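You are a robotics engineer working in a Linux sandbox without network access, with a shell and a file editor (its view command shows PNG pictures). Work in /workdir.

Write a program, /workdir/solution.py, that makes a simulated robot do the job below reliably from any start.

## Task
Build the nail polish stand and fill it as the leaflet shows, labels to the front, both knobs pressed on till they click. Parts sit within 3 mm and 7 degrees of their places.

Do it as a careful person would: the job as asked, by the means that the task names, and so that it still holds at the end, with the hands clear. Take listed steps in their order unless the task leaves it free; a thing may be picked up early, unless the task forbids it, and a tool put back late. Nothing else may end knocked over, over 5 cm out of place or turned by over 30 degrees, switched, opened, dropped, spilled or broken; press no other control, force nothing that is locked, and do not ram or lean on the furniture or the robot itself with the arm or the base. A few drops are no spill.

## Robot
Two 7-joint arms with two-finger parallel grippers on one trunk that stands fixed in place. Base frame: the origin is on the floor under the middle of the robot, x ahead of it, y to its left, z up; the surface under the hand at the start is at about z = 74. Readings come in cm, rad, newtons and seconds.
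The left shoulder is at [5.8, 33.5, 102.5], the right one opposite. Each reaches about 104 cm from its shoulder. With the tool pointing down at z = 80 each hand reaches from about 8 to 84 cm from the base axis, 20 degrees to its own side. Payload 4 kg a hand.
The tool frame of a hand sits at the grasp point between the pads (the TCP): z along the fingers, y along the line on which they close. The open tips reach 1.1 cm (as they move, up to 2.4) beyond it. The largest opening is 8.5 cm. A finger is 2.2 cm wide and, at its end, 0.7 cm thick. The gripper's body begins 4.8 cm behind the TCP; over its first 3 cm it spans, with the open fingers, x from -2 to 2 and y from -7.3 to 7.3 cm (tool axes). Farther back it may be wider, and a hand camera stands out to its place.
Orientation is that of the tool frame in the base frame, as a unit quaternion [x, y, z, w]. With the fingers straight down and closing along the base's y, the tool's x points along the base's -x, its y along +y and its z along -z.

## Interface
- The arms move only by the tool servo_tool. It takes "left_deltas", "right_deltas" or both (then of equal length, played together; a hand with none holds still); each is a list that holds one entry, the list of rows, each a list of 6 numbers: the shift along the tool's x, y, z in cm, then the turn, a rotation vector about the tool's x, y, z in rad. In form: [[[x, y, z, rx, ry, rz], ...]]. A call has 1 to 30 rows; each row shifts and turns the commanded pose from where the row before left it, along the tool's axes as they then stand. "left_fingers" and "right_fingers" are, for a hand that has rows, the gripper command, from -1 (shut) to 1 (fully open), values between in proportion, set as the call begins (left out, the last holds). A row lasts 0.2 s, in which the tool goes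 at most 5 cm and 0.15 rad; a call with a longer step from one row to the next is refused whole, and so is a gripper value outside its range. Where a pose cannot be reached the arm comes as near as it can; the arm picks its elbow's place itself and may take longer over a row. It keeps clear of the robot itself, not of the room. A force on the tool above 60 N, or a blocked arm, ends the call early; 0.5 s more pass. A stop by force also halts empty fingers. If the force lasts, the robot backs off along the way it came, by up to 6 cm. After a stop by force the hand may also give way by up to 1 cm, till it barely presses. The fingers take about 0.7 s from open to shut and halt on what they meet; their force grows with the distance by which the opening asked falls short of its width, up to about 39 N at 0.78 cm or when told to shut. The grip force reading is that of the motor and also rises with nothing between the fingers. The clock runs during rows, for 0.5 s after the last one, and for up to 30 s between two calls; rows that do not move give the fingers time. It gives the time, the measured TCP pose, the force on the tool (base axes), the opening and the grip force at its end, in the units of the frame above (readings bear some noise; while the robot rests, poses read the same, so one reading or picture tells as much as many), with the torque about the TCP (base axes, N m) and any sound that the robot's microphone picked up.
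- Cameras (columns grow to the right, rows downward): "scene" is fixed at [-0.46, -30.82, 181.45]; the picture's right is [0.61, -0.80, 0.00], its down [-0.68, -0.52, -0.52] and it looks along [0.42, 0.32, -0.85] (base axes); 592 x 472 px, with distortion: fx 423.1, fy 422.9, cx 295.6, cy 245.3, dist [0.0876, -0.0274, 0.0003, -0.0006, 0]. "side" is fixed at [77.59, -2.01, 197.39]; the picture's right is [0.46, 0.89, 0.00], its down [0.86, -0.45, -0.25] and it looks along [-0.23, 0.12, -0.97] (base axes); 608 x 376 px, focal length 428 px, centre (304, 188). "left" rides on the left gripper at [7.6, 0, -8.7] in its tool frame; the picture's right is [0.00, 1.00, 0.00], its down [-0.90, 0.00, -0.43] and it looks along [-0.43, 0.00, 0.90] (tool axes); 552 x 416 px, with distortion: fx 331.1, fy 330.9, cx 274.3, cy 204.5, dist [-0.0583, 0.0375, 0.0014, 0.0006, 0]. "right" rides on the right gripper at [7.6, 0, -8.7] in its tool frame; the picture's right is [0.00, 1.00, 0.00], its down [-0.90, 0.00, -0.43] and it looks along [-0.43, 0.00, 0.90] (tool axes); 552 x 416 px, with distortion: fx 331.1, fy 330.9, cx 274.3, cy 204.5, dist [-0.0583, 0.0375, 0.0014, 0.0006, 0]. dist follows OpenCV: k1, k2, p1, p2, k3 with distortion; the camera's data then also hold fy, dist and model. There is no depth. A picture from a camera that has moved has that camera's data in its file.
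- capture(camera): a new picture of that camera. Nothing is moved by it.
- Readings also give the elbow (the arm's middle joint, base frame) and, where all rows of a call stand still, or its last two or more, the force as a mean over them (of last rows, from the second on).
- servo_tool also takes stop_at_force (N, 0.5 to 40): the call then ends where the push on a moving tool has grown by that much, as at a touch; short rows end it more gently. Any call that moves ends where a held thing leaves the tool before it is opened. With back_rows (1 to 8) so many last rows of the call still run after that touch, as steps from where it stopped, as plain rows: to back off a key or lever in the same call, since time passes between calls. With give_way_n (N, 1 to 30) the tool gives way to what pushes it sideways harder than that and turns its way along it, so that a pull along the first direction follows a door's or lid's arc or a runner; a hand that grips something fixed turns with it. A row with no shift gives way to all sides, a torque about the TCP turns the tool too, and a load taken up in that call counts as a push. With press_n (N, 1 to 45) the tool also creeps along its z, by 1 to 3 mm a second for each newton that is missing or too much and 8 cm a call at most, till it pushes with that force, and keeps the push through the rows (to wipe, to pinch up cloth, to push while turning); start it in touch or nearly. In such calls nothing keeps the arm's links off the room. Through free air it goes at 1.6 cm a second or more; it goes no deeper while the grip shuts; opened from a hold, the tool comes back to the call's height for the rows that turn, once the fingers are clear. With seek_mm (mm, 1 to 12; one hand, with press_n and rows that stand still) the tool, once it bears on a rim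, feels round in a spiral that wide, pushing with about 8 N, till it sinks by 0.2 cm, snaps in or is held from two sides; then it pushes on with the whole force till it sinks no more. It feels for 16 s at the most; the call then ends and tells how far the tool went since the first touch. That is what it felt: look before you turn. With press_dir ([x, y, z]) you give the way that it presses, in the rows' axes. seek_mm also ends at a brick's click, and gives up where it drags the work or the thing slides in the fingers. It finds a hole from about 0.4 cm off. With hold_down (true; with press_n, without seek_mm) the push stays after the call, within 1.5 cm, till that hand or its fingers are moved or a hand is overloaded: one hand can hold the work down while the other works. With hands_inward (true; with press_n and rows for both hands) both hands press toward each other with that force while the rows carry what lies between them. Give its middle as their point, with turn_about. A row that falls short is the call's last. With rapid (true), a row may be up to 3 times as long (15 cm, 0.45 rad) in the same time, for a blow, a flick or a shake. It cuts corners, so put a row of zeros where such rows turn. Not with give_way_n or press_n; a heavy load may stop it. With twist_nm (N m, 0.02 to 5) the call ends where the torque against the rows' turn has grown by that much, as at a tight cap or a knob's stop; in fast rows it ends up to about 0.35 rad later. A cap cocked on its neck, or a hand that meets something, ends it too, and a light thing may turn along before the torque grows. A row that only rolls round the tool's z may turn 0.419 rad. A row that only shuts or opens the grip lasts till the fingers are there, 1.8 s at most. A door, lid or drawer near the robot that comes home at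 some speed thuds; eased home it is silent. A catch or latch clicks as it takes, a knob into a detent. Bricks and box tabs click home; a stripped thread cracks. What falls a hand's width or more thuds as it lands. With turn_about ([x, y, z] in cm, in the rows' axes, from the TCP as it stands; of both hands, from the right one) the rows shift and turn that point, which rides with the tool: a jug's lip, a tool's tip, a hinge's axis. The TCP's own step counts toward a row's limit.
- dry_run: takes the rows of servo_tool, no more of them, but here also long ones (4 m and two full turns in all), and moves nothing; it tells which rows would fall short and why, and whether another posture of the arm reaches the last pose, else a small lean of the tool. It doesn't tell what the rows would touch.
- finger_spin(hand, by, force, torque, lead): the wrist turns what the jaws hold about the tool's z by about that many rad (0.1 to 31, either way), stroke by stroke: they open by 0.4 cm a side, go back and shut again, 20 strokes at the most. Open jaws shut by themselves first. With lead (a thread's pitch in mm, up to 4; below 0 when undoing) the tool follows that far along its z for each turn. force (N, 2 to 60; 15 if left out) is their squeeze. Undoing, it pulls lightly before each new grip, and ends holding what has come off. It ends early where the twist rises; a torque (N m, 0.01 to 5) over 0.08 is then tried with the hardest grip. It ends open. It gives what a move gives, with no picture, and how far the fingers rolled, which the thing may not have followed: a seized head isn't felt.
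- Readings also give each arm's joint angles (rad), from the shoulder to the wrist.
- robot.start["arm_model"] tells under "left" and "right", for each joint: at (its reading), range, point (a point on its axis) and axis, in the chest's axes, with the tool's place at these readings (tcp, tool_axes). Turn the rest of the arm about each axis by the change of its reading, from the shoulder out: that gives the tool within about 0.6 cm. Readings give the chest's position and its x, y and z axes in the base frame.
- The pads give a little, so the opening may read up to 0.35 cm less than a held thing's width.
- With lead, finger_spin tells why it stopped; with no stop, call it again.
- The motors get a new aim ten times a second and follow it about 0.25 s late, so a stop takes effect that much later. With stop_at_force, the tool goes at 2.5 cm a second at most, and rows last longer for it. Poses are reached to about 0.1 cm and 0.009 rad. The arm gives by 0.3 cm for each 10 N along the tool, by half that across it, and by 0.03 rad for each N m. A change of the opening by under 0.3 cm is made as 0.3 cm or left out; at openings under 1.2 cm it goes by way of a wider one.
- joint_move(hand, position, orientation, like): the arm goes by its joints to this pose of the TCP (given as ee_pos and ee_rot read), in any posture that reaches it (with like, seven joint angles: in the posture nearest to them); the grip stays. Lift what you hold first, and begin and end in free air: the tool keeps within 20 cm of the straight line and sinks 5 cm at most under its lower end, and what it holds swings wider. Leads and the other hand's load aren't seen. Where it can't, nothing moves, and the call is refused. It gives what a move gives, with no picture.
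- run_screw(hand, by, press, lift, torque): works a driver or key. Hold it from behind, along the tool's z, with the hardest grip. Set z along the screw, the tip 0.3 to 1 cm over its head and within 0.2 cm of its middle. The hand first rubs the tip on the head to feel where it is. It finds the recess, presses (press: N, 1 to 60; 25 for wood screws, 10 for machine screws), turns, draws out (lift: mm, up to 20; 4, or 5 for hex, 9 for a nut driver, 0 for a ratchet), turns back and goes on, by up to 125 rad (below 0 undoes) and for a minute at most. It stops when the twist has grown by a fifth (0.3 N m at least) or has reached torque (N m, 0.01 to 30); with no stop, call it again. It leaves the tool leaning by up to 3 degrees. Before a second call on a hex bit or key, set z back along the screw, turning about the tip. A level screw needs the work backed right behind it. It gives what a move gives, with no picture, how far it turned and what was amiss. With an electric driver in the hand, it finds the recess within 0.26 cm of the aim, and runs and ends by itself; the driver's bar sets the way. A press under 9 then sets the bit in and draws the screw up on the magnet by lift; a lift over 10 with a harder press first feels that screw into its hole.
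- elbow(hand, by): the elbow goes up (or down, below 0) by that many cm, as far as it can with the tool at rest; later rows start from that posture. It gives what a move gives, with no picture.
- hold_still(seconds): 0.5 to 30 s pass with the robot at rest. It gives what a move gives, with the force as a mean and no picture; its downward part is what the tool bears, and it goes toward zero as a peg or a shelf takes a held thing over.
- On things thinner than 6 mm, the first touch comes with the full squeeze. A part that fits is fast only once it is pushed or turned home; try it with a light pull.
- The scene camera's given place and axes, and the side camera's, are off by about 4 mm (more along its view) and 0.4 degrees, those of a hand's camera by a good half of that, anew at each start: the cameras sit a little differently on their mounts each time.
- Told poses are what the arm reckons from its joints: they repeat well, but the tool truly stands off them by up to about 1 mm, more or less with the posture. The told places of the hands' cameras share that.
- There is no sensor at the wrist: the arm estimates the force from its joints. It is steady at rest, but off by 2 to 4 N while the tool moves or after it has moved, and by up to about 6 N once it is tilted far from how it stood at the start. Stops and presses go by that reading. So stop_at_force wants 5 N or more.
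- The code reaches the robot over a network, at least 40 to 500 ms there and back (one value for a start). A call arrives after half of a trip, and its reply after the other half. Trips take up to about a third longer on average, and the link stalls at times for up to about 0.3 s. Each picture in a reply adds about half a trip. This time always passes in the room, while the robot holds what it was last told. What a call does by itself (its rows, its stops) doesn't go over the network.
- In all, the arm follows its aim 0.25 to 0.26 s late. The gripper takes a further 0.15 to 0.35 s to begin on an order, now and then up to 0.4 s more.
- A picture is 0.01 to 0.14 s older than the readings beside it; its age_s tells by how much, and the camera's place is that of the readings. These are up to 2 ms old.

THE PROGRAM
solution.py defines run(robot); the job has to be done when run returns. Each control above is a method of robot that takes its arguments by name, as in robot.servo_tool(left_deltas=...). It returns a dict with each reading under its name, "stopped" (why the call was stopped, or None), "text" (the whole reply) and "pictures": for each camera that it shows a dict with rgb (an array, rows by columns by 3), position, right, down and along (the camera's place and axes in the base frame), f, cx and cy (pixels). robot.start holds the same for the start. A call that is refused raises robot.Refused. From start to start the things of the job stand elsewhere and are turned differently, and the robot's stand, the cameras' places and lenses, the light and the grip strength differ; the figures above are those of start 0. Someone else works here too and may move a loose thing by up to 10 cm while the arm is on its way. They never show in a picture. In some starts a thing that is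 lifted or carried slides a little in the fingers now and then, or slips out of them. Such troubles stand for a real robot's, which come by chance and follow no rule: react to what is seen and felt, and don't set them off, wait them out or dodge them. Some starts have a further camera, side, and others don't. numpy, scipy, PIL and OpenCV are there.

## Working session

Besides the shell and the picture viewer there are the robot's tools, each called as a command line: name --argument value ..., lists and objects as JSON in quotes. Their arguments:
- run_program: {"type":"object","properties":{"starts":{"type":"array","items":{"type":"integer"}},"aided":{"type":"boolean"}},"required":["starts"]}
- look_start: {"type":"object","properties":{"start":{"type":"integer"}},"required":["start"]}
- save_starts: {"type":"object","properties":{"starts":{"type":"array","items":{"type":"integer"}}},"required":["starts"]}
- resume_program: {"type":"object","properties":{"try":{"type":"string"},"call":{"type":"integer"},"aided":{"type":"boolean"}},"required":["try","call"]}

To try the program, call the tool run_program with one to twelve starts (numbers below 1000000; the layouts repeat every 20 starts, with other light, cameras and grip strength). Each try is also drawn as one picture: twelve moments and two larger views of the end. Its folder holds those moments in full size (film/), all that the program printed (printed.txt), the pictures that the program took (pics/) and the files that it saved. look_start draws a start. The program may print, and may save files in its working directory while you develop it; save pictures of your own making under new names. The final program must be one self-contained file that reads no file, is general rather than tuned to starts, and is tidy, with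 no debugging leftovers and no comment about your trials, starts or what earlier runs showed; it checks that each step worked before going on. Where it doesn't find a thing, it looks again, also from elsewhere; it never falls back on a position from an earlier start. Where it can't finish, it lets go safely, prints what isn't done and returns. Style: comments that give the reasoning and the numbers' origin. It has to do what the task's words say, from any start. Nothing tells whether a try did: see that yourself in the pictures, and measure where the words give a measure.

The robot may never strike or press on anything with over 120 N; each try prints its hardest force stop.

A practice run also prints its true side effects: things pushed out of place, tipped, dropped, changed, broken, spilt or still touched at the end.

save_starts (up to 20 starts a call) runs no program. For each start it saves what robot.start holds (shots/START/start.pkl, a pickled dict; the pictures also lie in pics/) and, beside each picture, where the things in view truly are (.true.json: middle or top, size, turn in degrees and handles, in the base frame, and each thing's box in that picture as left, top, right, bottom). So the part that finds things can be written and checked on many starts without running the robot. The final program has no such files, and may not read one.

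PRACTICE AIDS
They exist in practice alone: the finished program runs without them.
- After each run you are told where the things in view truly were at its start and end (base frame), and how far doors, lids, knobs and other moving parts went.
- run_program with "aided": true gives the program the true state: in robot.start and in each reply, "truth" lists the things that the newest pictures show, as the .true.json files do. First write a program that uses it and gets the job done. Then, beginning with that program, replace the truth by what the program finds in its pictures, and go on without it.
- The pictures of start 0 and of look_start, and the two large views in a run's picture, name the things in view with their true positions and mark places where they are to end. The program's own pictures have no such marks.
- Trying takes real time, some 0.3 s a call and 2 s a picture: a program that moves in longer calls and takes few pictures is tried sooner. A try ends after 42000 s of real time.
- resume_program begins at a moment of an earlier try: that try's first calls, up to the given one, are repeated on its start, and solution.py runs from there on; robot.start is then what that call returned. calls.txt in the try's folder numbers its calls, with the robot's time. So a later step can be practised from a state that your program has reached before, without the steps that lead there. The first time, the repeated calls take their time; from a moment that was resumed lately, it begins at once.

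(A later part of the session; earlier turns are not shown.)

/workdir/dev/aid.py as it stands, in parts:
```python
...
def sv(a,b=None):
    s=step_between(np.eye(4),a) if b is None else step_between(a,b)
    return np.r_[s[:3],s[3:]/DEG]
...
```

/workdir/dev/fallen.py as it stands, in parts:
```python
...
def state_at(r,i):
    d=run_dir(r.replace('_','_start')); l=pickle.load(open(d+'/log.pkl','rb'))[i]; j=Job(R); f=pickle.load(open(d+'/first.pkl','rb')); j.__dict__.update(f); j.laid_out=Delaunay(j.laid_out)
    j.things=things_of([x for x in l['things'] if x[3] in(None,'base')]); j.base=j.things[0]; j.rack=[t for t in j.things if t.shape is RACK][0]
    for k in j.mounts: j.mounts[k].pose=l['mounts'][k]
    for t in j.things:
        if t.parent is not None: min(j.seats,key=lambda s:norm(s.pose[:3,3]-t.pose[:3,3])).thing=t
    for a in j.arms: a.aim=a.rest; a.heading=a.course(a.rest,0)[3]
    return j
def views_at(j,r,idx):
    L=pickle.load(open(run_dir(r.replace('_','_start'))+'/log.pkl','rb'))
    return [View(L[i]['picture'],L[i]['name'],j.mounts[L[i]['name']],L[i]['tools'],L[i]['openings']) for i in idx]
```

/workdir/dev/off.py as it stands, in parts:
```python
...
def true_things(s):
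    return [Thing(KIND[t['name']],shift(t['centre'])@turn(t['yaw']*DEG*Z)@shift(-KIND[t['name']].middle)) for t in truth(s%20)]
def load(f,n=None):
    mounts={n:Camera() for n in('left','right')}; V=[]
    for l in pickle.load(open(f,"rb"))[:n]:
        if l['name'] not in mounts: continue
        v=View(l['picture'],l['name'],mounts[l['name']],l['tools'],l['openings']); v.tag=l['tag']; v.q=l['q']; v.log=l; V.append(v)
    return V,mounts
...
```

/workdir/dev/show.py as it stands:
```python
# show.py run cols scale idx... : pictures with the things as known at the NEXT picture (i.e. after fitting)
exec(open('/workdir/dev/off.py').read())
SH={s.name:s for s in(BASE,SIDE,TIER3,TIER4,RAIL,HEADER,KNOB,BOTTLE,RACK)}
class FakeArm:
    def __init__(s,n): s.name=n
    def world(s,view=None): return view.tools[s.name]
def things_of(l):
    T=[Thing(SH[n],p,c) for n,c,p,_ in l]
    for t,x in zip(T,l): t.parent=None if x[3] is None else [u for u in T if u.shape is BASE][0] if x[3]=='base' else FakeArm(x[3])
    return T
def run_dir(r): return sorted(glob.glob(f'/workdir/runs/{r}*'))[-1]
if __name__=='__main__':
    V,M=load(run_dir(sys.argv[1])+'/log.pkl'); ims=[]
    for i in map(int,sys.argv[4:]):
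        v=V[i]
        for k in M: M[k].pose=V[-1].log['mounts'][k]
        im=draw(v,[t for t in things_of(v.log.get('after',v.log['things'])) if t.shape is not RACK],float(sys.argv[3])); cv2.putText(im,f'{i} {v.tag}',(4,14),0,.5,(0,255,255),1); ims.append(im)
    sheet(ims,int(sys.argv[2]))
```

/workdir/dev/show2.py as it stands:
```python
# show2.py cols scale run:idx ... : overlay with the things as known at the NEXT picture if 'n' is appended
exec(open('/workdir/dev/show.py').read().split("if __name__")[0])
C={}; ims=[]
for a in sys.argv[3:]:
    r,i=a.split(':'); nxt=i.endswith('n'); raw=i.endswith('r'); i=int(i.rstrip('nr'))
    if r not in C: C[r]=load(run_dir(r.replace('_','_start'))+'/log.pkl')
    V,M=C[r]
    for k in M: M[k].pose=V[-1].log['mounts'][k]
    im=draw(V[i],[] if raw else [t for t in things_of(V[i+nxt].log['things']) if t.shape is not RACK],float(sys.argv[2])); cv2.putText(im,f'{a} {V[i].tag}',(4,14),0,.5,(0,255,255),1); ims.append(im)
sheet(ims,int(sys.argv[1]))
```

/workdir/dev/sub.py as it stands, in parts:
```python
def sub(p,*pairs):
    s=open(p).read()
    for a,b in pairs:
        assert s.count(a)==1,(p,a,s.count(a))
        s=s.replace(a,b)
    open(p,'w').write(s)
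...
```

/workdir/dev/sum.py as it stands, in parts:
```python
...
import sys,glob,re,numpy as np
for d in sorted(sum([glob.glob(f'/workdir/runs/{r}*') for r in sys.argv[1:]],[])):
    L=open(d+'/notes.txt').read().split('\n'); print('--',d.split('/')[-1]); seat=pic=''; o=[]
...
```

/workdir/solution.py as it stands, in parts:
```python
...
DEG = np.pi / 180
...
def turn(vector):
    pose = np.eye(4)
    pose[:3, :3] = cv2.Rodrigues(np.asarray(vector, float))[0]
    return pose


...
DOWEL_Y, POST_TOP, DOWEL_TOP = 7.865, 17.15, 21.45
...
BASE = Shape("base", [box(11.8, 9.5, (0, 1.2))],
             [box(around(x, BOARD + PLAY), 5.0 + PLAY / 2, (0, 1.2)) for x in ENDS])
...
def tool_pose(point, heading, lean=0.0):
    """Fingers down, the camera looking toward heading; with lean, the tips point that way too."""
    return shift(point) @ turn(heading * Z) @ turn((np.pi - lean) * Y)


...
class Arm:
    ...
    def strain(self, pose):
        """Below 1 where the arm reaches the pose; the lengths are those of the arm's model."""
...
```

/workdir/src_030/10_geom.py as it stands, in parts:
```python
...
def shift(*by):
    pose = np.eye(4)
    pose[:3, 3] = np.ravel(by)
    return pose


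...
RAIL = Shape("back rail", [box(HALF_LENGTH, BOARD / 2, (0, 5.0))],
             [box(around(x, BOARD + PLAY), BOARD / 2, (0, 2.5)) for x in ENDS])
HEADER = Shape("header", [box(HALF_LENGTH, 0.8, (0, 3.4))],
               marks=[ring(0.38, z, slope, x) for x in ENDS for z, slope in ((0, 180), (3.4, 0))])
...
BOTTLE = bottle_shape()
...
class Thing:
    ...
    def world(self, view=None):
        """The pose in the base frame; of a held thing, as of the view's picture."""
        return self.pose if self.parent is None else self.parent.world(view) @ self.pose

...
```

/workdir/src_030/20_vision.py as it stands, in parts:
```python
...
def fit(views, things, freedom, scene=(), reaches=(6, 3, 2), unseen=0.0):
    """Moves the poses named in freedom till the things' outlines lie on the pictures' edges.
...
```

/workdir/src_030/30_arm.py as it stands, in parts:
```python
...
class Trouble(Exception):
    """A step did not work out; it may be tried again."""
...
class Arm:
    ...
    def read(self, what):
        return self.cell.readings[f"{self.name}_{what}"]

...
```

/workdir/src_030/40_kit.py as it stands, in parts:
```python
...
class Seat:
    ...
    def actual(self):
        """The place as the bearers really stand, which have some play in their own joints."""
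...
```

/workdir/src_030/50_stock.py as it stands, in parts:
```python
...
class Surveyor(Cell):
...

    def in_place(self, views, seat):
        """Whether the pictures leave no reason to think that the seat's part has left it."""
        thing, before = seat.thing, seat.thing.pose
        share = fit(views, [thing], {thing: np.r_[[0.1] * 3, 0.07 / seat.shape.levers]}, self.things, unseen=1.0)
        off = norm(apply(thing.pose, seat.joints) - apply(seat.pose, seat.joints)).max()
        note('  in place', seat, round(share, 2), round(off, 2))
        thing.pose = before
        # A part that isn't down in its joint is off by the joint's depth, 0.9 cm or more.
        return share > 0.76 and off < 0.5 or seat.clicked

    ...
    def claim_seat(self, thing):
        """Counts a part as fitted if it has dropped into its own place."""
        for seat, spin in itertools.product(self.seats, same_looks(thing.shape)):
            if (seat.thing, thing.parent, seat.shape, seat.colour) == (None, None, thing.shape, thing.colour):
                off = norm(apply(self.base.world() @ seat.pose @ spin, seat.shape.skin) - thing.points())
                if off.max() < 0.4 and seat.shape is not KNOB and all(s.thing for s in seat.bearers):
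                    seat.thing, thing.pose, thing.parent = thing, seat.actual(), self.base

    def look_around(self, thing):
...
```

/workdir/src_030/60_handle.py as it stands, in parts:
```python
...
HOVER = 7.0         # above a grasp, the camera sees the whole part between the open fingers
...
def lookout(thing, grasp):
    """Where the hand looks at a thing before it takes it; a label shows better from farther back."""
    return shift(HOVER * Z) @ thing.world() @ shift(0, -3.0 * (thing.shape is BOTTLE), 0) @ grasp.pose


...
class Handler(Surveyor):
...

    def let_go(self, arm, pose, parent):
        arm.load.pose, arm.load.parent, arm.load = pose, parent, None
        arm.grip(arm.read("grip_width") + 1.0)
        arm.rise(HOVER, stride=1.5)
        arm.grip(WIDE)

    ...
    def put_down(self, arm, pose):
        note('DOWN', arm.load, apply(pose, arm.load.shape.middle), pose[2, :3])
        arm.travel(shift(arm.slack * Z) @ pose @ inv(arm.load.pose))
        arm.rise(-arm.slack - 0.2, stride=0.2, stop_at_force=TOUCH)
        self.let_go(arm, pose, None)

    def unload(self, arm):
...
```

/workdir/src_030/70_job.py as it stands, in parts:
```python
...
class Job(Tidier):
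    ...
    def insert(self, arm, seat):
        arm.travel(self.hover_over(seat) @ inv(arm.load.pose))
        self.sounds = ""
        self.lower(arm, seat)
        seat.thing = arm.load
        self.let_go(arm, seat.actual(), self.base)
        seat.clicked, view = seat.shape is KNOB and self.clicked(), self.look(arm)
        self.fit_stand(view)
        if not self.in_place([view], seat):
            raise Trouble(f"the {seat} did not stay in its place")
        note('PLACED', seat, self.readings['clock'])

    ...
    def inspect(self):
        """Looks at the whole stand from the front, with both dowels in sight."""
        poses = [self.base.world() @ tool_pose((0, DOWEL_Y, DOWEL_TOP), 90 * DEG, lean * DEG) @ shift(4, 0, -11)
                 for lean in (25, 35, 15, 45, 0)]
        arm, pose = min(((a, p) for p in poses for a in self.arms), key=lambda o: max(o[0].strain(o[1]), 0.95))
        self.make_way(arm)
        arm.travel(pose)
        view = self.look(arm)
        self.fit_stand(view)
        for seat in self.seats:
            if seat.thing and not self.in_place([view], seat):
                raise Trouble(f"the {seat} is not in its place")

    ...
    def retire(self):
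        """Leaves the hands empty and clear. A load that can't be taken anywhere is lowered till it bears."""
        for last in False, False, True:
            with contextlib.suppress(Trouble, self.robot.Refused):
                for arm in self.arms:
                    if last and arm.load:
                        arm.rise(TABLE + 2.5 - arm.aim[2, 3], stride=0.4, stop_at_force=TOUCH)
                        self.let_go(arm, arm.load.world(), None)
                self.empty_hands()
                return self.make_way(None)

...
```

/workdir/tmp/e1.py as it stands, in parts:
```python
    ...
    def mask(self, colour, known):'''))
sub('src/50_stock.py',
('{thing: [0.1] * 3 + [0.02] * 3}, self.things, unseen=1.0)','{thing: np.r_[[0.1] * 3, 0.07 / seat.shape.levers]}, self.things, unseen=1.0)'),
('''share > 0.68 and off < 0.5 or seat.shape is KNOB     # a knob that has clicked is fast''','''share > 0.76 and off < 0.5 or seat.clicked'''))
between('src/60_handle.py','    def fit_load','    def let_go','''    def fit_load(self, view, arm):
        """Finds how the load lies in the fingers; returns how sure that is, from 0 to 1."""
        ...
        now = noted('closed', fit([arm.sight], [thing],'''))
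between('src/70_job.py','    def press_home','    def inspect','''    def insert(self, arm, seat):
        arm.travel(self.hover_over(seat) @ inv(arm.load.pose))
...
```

View /workdir/tmp/a.png

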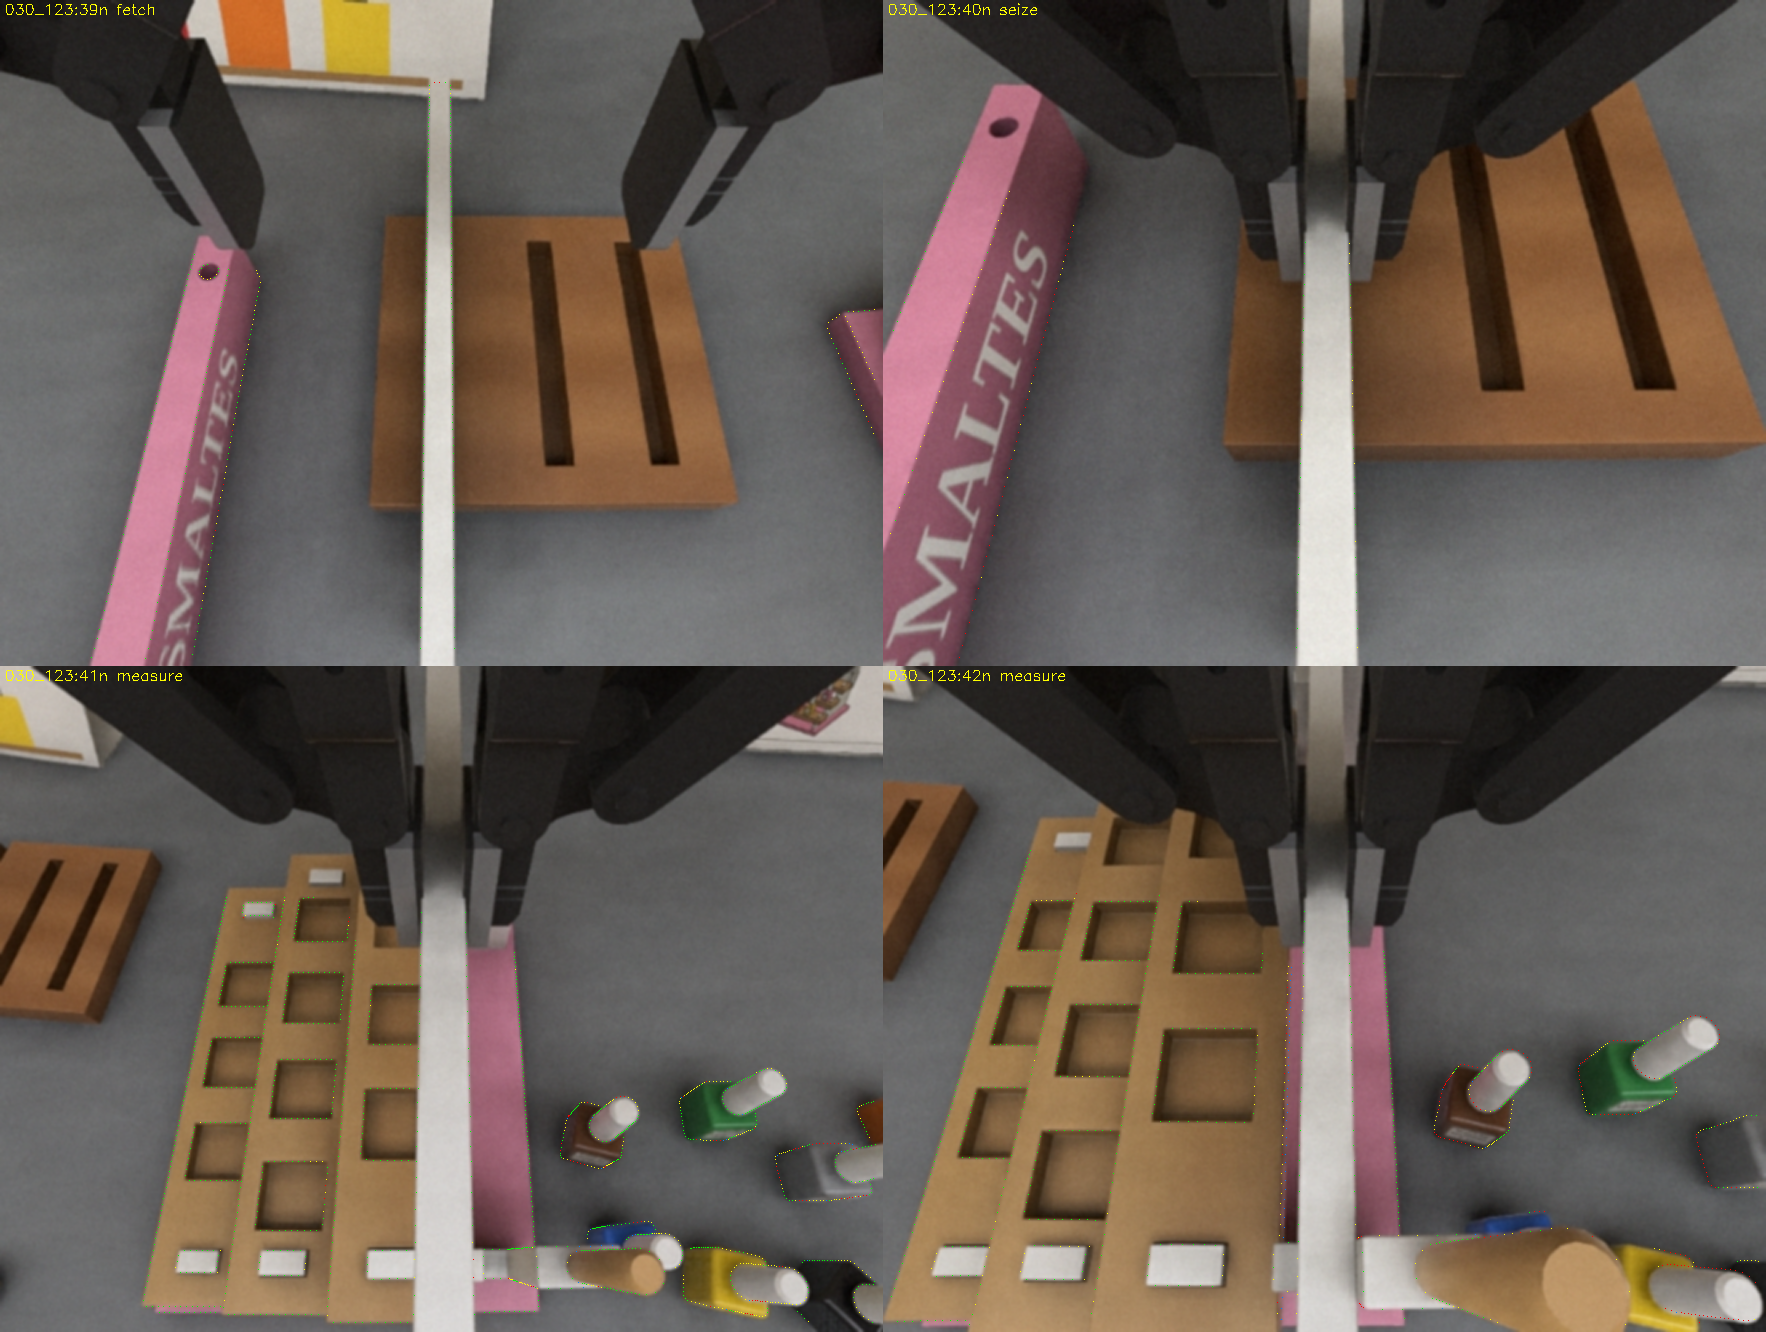

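```bash
cd /workdir && cat > tmp/h1.py <<'E'
exec(open('/workdir/dev/fallen.py').read())
for r,i in [('030_118',101),('030_124',129),('027_99',131),('030_115',99)]:
    j=state_at(r,i+1); V=views_at(j,r,[0,7,i])[2:]; s=j.seats[-3]; t=s.thing; b=t.pose
    print(r,'actual',sv(s.pose,b))
    for sp in ([.1]*3+list(.07/HEADER.levers),[.1]*3+[.02]*3,[.1]*3+[.005]*3):
      for re in((6,3,2),(3,2)):
        t.pose=b; sh=fit(V,[t],{t:sp},j.things,re,unseen=1.); print(round(sh,2),sv(s.pose,t.pose))
    t.pose=b; print(fit(V,[t],{},j.things,(2,)))
E
python3 tmp/h1.py;  grep -n "== header" -A38 runs/030_start118/notes.txt | grep -v "in place" | cut -c1-150; python3 dev/show2.py 2 1.6 030_118:101n 030_124:129n
```

```text
030_118 actual [ 0.018  0.130 -0.036 -0.060  0.042 -0.030]
0.96 [-0.225  0.126  0.424  0.593  1.950  0.129]
0.96 [ 0.064  0.127 -0.117 -0.193 -0.016 -0.020]
0.99 [-0.041  0.110  0.446  0.316  3.033  0.161]
0.96 [ 0.063  0.130 -0.119 -0.134 -0.045 -0.022]
0.96 [-0.159  0.102  0.278 -0.008  1.359  0.101]
0.96 [ 0.066  0.134 -0.118 -0.067 -0.012 -0.020]
0.9229130363140047
030_124 actual [ 0.016  0.096 -0.019 -0.007  0.026 -0.271]
0.99 [-0.132  0.096  0.356  0.445  1.761 -0.067]
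0.89 [-0.037  0.089 -0.024 -0.112 -0.240 -0.298]
0.99 [-0.059  0.081  0.391  0.183  2.385 -0.043]
0.92 [-0.076  0.092 -0.009 -0.036 -0.357 -0.303]
0.98 [-0.240  0.072  0.359  0.031  1.248 -0.089]
0.89 [-0.027  0.095 -0.026 -0.015 -0.199 -0.295]
0.832548809664244
027_99 actual [-0.012  0.081  0.027 -0.010 -0.018  0.283]
1.0 [ 0.051  0.079  0.224  0.041 -0.566  0.206]
1.0 [ 0.052  0.079  0.225  0.040 -0.565  0.209]
0.99 [ 0.024  0.077  0.258  0.031 -2.217  0.213]
0.99 [ 0.023  0.077  0.261  0.028 -2.312  0.208]
1.0 [ 0.052  0.076  0.218 -0.006 -0.401  0.211]
1.0 [ 0.051  0.076  0.216 -0.006 -0.408  0.210]
0.9510306537144966
030_115 actual [ 0.060  0.128  0.015 -0.015  0.122 -0.287]
0.98 [-0.066  0.129  0.091  0.035  0.979 -0.256]
0.98 [-0.044  0.128  0.089  0.036  1.009 -0.258]
0.98 [ 0.070  0.126  0.083  0.006  1.582 -0.249]
0.96 [ 0.053  0.126  0.092  0.010  1.555 -0.242]
0.97 [-0.097  0.126  0.083 -0.009  0.778 -0.259]
0.98 [-0.093  0.126  0.083 -0.010  0.783 -0.261]
0.9243823384400457
370:== header
371-  pic 96 left inspect
372-  stand 0.95 [-0.048 -0.012  0.005  0.016] lean [ 0.112 -0.126]
389-  pic 97 left fetch
390-pre left 0.97 [ 0.025 -0.012 -0.012  0.007  0.230 -0.018] grasp [-0.000  0.000 -1.000] 3.4000000000000004
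391-grip 1.59 38.6 [-0.069  0.042  0.011  0.027  0.139  0.066]
392-  pic 98 left seize
393-closed 0.85
394-  pic 99 left measure
395-  load 0.88 [-0.032  0.013  0.001  0.034 -0.009  0.154]
396-  stand 0.96 [ 0.018  0.003 -0.022 -0.034] lean [ 0.251 -0.130]
397-    align 1 0.022
398-SHORT rise left [ 0.100  0.100 -0.600 -0.100 -0.700 -0.000] [0.651, 0.674, 0.342, 1.218, -0.229, 1.278, -1.874]
399-lowered [-0.056  0.063  0.598 -0.054  0.061  0.348] [-1.300  0.900  7.600]
400-  pic 100 left measure
401-  load 0.9 [-0.002  0.006  0.353  0.223 -0.144  0.084]
402-  loose 0.9 0.92 [-0.045  0.013  0.468  0.006  0.065  0.110]
403-  stand 0.94 [ 0.017 -0.012 -0.003  0.038] lean [ 0.251 -0.062]
404-SEEN 0 [-0.104  0.060  0.279 -0.102  0.057 -0.015]
405-SHORT rise left [-0.200 -0.000  0.500  0.100  0.700  0.000] [0.653, 0.644, 0.356, 1.059, -0.208, 1.47, -1.902]
406-  pic 101 left insert
407-  stand 0.96 [-0.031 -0.013  0.023 -0.024] lean [ 0.285 -0.107]
```

View /workdir/tmp/a.png

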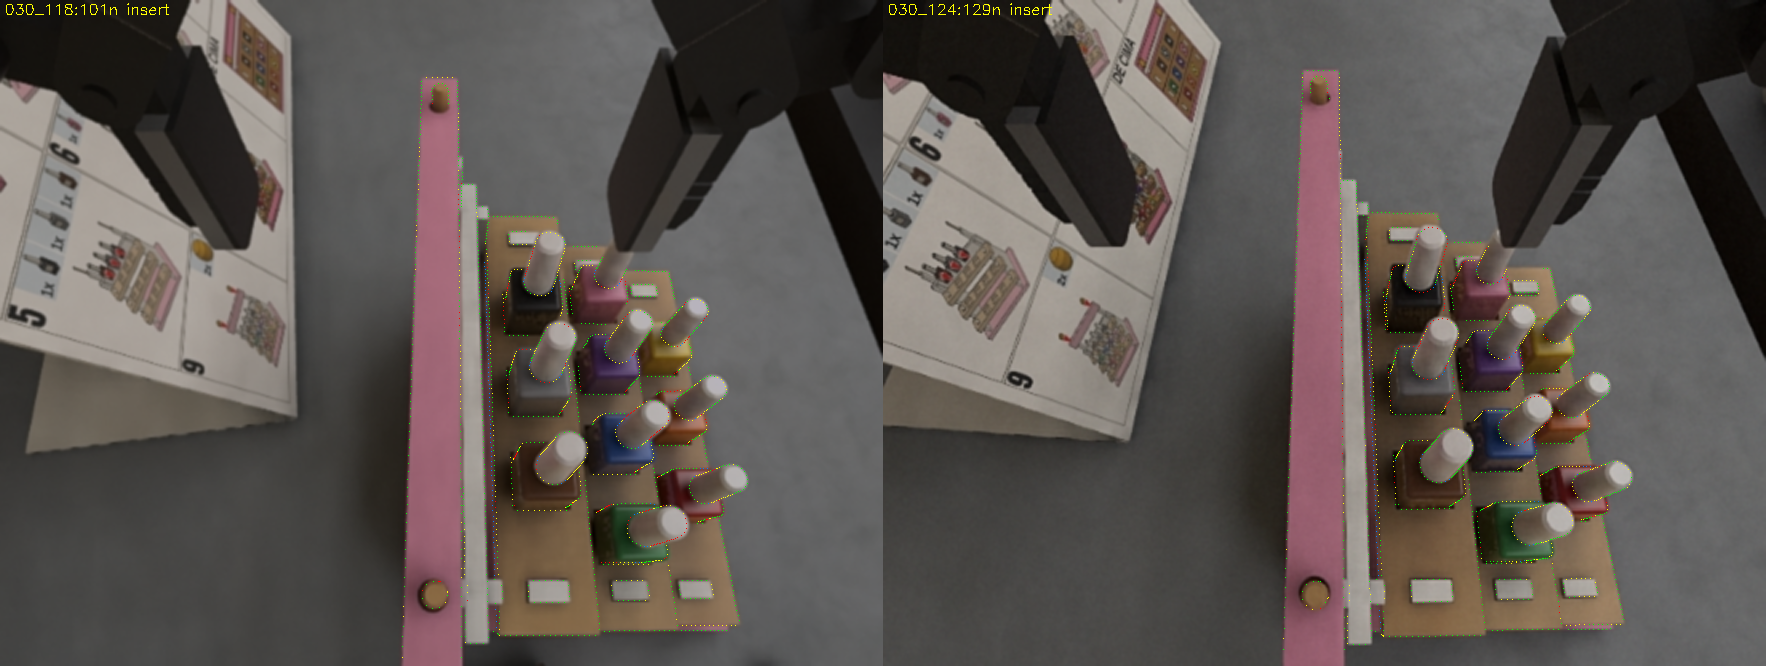

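```bash
cd /workdir && cat > tmp/e2.py <<'E'
import sys; sys.path.insert(0,'/workdir/dev')
from sub import *
sub('src/50_stock.py',
('''                    seat.thing, thing.pose, thing.parent = thing, seat.actual(), self.base
''','''                    self.count_in(thing, seat)

    def count_in(self, thing, seat):
        seat.thing, thing.pose, thing.parent = thing, seat.actual(), self.base
        thing.marked = seat.shape is not HEADER     # whose holes the dowels now fill
'''))
sub('src/70_job.py',
('''        seat.thing = arm.load
        self.let_go(arm, seat.actual(), self.base)
''','''        self.count_in(arm.load, seat)
        self.let_go(arm)
'''),
('''                        self.let_go(arm, arm.load.world(), None)
''','''                        self.let_go(arm)
'''))
sub('src/60_handle.py',
('''    def let_go(self, arm, pose, parent):
        arm.load.pose, arm.load.parent, arm.load = pose, parent, None
''','''    def let_go(self, arm):
        arm.load = None
'''),
('''        self.let_go(arm, pose, None)
''','''        arm.load.pose, arm.load.parent = pose, None
        self.let_go(arm)
'''),
('''    """Where the hand looks at a thing before it takes it; a label shows better from farther back."""
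    return shift(HOVER * Z) @ thing.world() @ shift(0, -3.0 * (thing.shape is BOTTLE), 0) @ grasp.pose
''','''    """Where the hand looks at a thing before it takes it: at a bottle's label, at a long board's face and both ends."""
    aside, back = {BOTTLE: (-3, 0), RAIL: (-3, 2.5), HEADER: (-3, 2.5)}.get(thing.shape, (0, 0))
    return shift(HOVER * Z) @ thing.world() @ shift(aside * Y) @ grasp.pose @ shift(back * X)
'''))
E
python3 tmp/e2.py; sed -i 's/t=s.thing; b=t.pose/t=s.thing; t.marked=False; b=t.pose/' tmp/h1.py; python3 tmp/h1.py | grep -A2 actual; grep -n "def settle" -A22 src/25_search.py; grep -n "pic 149" -A12 runs/030_start123/notes.txt | grep -v "in place" | cut -c1-200;  grep -n "SHORT dry" -A12 runs/030_start123/notes.txt | tail -7| cut -c1-200
```

```text
030_118 actual [ 0.018  0.130 -0.036 -0.060  0.042 -0.030]
0.98 [-0.278  0.122  0.451  0.527  1.858  0.129]
0.96 [ 0.064  0.127 -0.117 -0.193 -0.016 -0.020]
--
030_124 actual [ 0.016  0.096 -0.019 -0.007  0.026 -0.271]
0.99 [-0.150  0.092  0.370  0.370  1.728 -0.067]
0.89 [-0.040  0.092 -0.022 -0.059 -0.243 -0.300]
--
027_99 actual [-0.012  0.081  0.027 -0.010 -0.018  0.283]
1.0 [ 0.048  0.079  0.222  0.042 -0.601  0.207]
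1.0 [ 0.049  0.079  0.223  0.041 -0.600  0.209]
--
030_115 actual [ 0.060  0.128  0.015 -0.015  0.122 -0.287]
0.98 [-0.039  0.127  0.092  0.017  1.036 -0.257]
0.98 [-0.035  0.128  0.090  0.034  1.018 -0.257]
69:def settle(views, thing, known):
70-    """Fits a thing that lies loose; returns the share of its outline that was found."""
71-    # A standing bottle's round cap says nothing about how its body is turned.
72-    spins = (0, 30, -30) if thing.shape is BOTTLE and thing.pose[2, 2] > 0.9 else (0,)
73-    return best_fit(views, thing, [thing.pose @ turn(a * DEG * Z) for a in spins], on_a_level(thing, about=0.3), known)
74-
75-
76-def overlap(a, b):
77-    """Whether two things would take up the same room. A knob's box has corners 0.8 cm off the knob."""
78-    for one, other in (a, b), (b, a):
79-        points = apply(inv(other.world()) @ one.world(), np.vstack([one.shape.skin, one.shape.boxes.mean(1)]))
80-        if within(points, other.shape.boxes, -0.8 if KNOB in (a.shape, b.shape) else -0.3).any():
81-            return True
82-    return False
83-
84-
85-def nearest_views(views, thing):
86-    showing = [v for v in views if v.inside(v.project(thing.middle()))]
87-    return sorted(showing, key=lambda v: norm(v.told[:3, 3] - thing.middle()))[:6]
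88-
89-
90-def sightings(views, ways, known, area, count):
91-    """The best finds, count at the most, among ways to rest, each given as (shape, pose)."""
564:  pic 149 left inspect
565-  stand 0.96 [ 0.084  0.032 -0.037 -0.013] lean [ 0.250 -0.020]
588-  pic 150 left fetch
589-pre left 0.97 [ 0.022 -0.076 -0.009  0.003  0.006  0.039] grasp [-0.000  0.000 -1.000] 3.4000000000000004
590-grip 1.61 37.8 [ 0.025  0.035  0.010 -0.208  0.288 -0.305]
591-  pic 151 left seize
592-closed 0.87
593-  pic 152 left measure
594-  load 0.83 [ 0.010  0.036  0.017  0.009 -0.014 -0.358]
```

```bash
cd /workdir && cat > tmp/e3.py <<'E'
import sys; sys.path.insert(0,'/workdir/dev')
from sub import *
sub('src/50_stock.py',
('''        thing.marked = seat.shape is not HEADER     # whose holes the dowels now fill
''',''),
('def in_place(self, views, seat):','def in_place(self, views, seat, leeway=0.5):'),
('off < 0.5 or seat.clicked','off < leeway or seat.clicked'))
sub('src/70_job.py',
('''        if not self.in_place([view], seat):
            raise Trouble(f"the {seat} did not stay''','''        # From above, the height of rail and header shows only in their width: 0.5 cm to a pixel.
        if not self.in_place([view], seat, leeway=1.2 if seat.shape in (RAIL, HEADER) else 0.5):
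            raise Trouble(f"the {seat} did not stay'''))
E
python3 tmp/e3.py; python3 - <<'E'
import pickle,numpy as np
L=pickle.load(open('/workdir/runs/030_start123/log.pkl','rb'))
for i in range(140,len(L)): l=L[i]; print(i,l['tag'],l['name'],l['q'],l['tools'][l['name']][:3,3])
E
python3 dev/show2.py 3 1.1 030_123:165r 030_122:110r 030_115:110r 030_124:154r 030_121:173r 030_120:127r 2>&1 | tail -1; grep -h inspect runs/030*/notes.txt
```

```text
140 seize right [-1.002, 0.831, -1.21, 2.269, 1.105, 0.888, 2.416] [ 35.71 -39.09  80.88]
141 measure right [0.297, 0.667, -0.784, 1.667, 0.527, 1.037, 0.45] [38.54 -0.17 89.09]
142 measure right [0.29, 0.705, -0.738, 1.758, 0.579, 0.915, 0.426] [38.52 -1.79 84.87]
143 insert right [0.246, 0.607, -0.805, 1.672, 0.483, 1.075, 0.503] [38.49 -1.84 91.58]
144 fetch right [-0.768, 0.628, -1.457, 2.323, 0.609, 0.977, 1.925] [ 25.14 -25.89  87.9 ]
145 seize right [-0.581, 0.78, -1.166, 2.335, 0.876, 0.838, 1.819] [ 28.23 -26.61  80.97]
146 measure right [0.188, 0.548, -0.817, 1.892, 0.389, 0.771, 0.525] [34.01 -0.58 89.26]
147 measure right [0.197, 0.602, -0.754, 1.979, 0.456, 0.639, 0.511] [33.99 -2.2  84.98]
148 insert right [0.108, 0.496, -0.867, 1.885, 0.335, 0.834, 0.599] [33.99 -2.2  91.71]
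149 inspect left [-1.651, -0.791, -1.534, 1.573, -1.225, 1.641, -1.477] [ 38.51  -7.59 103.92]
150 fetch left [-0.422, 0.55, -0.714, 2.046, 0.539, 0.742, 2.606] [42.32 29.64 84.54]
151 seize left [-0.305, 0.686, -0.553, 2.107, 0.71, 0.545, 2.459] [42.37 29.82 77.56]
152 measure left [0.684, 0.731, -0.698, 0.997, 0.436, 1.546, 1.888] [ 36.93 -14.17 102.65]
153 measure left [0.702, 0.81, -0.67, 1.11, 0.475, 1.37, 1.841] [ 36.85 -15.87  94.74]
154 insert left [0.73, 0.77, -0.681, 0.948, 0.452, 1.553, 1.883] [ 36.82 -15.92 101.7 ]
155 fetch right [-1.632, -0.766, -2.407, 1.634, -0.597, 0.976, 0.178] [27.62 11.11 83.69]
156 seize right [-1.674, -0.876, -2.48, 1.681, -0.695, 0.831, 0.236] [27.64 11.1  76.69]
157 measure right [-1.562, -0.058, -2.142, 1.92, -0.047, 1.192, 0.469] [ 28.86 -14.15 101.8 ]
158 measure right [-1.649, -0.093, -2.145, 2.053, -0.094, 1.037, 0.586] [ 28.93 -15.89  97.44]
159 insert right [-1.545, 0.024, -2.138, 1.887, 0.019, 1.265, 0.438] [ 28.94 -15.93 104.26]
160 fetch right [-1.663, -1.166, -1.991, 1.028, -1.005, 1.459, -1.962] [34.07 22.91 83.34]
161 seize right [-1.66, -1.25, -2.035, 1.08, -1.058, 1.34, -1.96] [34.14 23.06 76.6 ]
162 measure right [-2.039, -0.709, -1.777, 1.449, -0.691, 1.532, -1.337] [ 48.06 -14.23 101.47]
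163 measure right [-2.053, -0.74, -1.785, 1.567, -0.733, 1.428, -1.251] [ 47.91 -15.95  97.36]
164 insert right [-2.053, -0.67, -1.745, 1.417, -0.663, 1.583, -1.323] [ 47.88 -15.87 104.18]
165 inspect left [0.429, 0.344, -0.37, 1.597, -0.239, 0.93, -2.208] [ 38.48  -7.59 103.56]
IndexError: list index out of range
  pic 144 left inspect
  pic 160 left inspect
  pic 94 left inspect
  pic 110 left inspect
  pic 96 left inspect
  pic 126 left inspect
  pic 112 left inspect
  pic 128 left inspect
  pic 153 left inspect
  pic 169 left inspect
  pic 95 left inspect
  pic 111 left inspect
  pic 149 left inspect
  pic 165 left inspect
  pic 124 left inspect
  pic 154 left inspect
```

```bash
cd /workdir && cat > dev/ends.py <<'E'
# ends.py RUN: the last picture that the program took in each start, upright
import sys,glob,cv2,numpy as np
ims=[]
for d in sorted(sum([glob.glob(f'/workdir/runs/{r}*') for r in sys.argv[1:]],[])):
    f=sorted(glob.glob(d+'/pics/*.png'),key=lambda f:int(f.split('/')[-1].split('_')[0]))[-1]
    im=np.ascontiguousarray(cv2.imread(f)[::-1,::-1]); im=cv2.resize(im,None,fx=.85,fy=.85); cv2.putText(im,d.split('/')[-1],(4,14),0,.5,(0,255,255),1); ims.append(im)
H=max(i.shape[0] for i in ims);W=max(i.shape[1] for i in ims); c=4
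M=np.zeros((H*((len(ims)+c-1)//c),W*c,3),np.uint8)
for k,i in enumerate(ims): M[k//c*H:k//c*H+i.shape[0],k%c*W:k%c*W+i.shape[1]]=i
cv2.imwrite('/workdir/tmp/a.png',M)
E
python3 dev/ends.py 030
```

```text
(no output)
```

View /workdir/tmp/a.png

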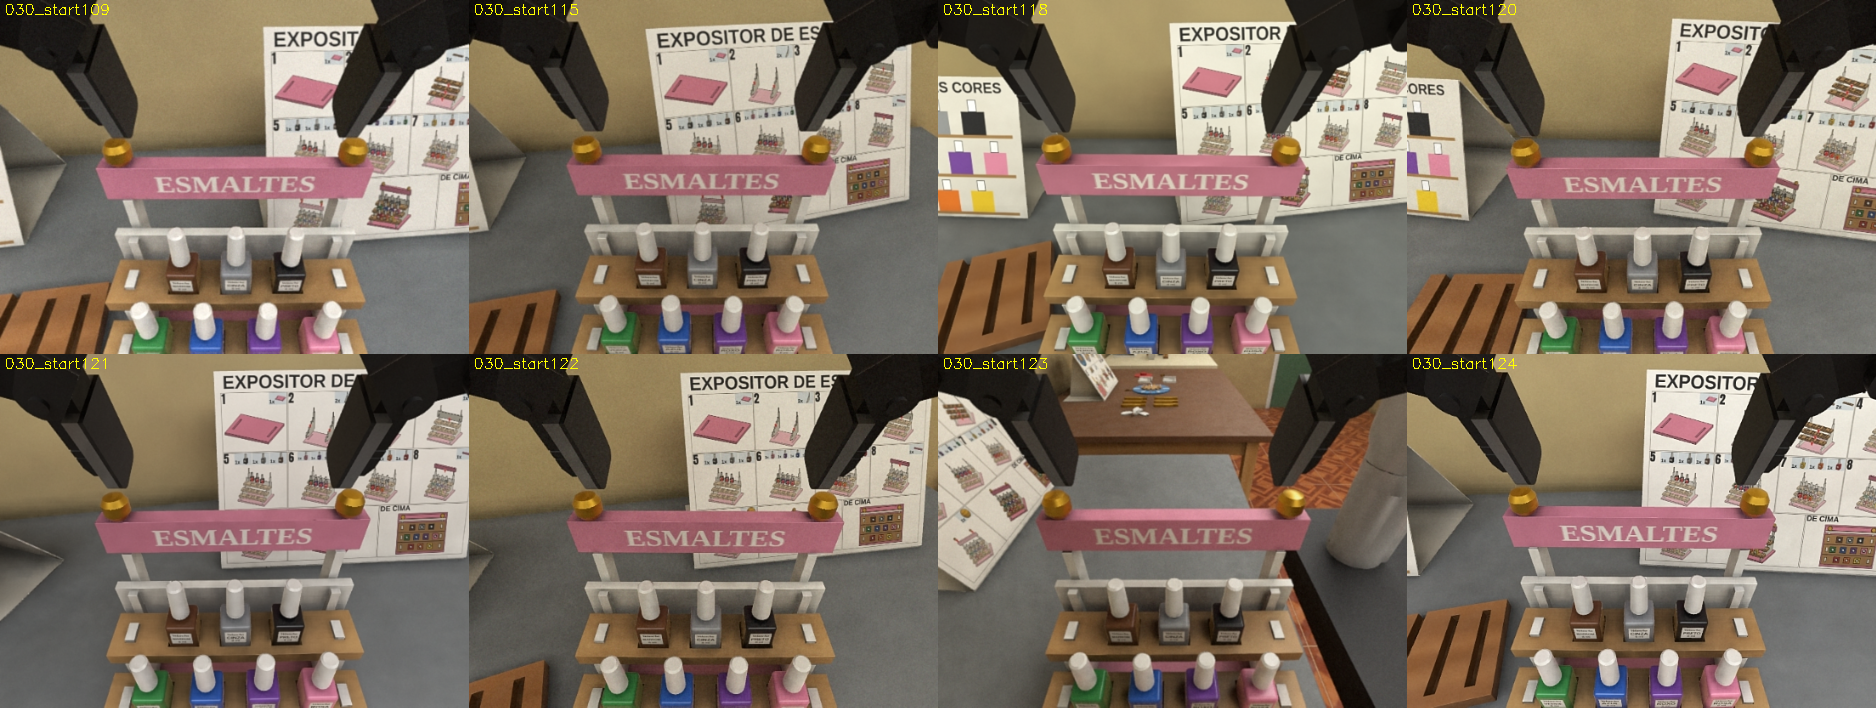

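```bash
cd /workdir && python3 - <<'E'
import sys; sys.path.insert(0,'/workdir/dev')
from sub import *
sub('src/70_job.py',
('''        """Looks at the whole stand from the front, with both dowels in sight."""
        poses = [self.base.world() @ tool_pose((0, DOWEL_Y, DOWEL_TOP), 90 * DEG, lean * DEG) @ shift(4, 0, -11)
                 for lean in (25, 35, 15, 45, 0)]
''','''        """Looks at the stand's middle from the front and from so far that all of it shows between the fingers."""
        poses = [self.base.world() @ tool_pose(13 * Z, 90 * DEG, lean * DEG) @ shift(7, 0, -22) for lean in (20, 10, 30, 0, 40)]
'''))
E
cat > tmp/i1.py <<'E'
exec(open('/workdir/dev/fallen.py').read())
j=state_at('030_122',110)
for s in range(20):
    b=[t for t in true_things(s) if t.shape is BASE][0]; P=b.pose
    if P[:3,1]@(X-.6*Y)<0: P=P@turn(np.pi*Z)
    poses=[P@tool_pose(13*Z,90*DEG,l*DEG)@shift(7,0,-22) for l in(20,10)]
    print(s,poses[0][:3,3].round(),[round(a.strain(p),2) for p in poses for a in j.arms])
E
python3 tmp/i1.py | sed 's/np.float64//g'; cat src/*.py dev/aid.py > solution.py
```

```text
0 [  40.000    5.000  105.000] [(0.77), (0.76), (0.77), (0.85)]
1 [ 37.000  -4.000 105.000] [(0.74), (0.77), (0.82), (0.76)]
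2 [  40.000    8.000  105.000] [(0.8), (0.82), (0.75), (0.89)]
3 [  38.000    6.000  105.000] [(0.77), (0.96), (0.76), (0.88)]
4 [ 34.000  -1.000 105.000] [(0.76), (0.77), (0.78), (0.76)]
5 [  37.000   12.000  105.000] [(0.83), (0.84), (0.75), (0.9)]
6 [ 39.000  -6.000 105.000] [(0.76), (0.78), (0.85), (0.76)]
7 [  38.000    9.000  105.000] [(0.81), (0.8), (0.74), (0.87)]
8 [  40.000    6.000  105.000] [(0.78), (0.78), (0.77), (0.86)]
9 [  42.000   11.000  105.000] [(0.8), (0.86), (0.75), (0.93)]
10 [  47.000   21.000  105.000] [(0.74), 2.0, (0.76), 2.0]
11 [  44.000    5.000  105.000] [(0.76), (0.8), (0.8), (0.88)]
12 [  38.000    8.000  105.000] [(0.78), (0.99), (0.75), (0.9)]
13 [ 38.000  -2.000 105.000] [(0.75), (0.75), (0.81), (0.79)]
14 [  46.000    7.000  105.000] [(0.75), (0.83), (0.81), (0.92)]
15 [  35.000    4.000  105.000] [(0.8), (0.74), (0.74), (0.81)]
16 [  58.000   20.000  105.000] [(0.86), 2.0, (0.89), 2.0]
17 [  53.000   20.000  105.000] [(0.8), 2.0, (0.84), 2.0]
18 [  34.000    6.000  105.000] [(0.8), (0.74), (0.74), (0.82)]
19 [  60.000   17.000  105.000] [(0.87), 2.0, (0.92), 2.0]
```

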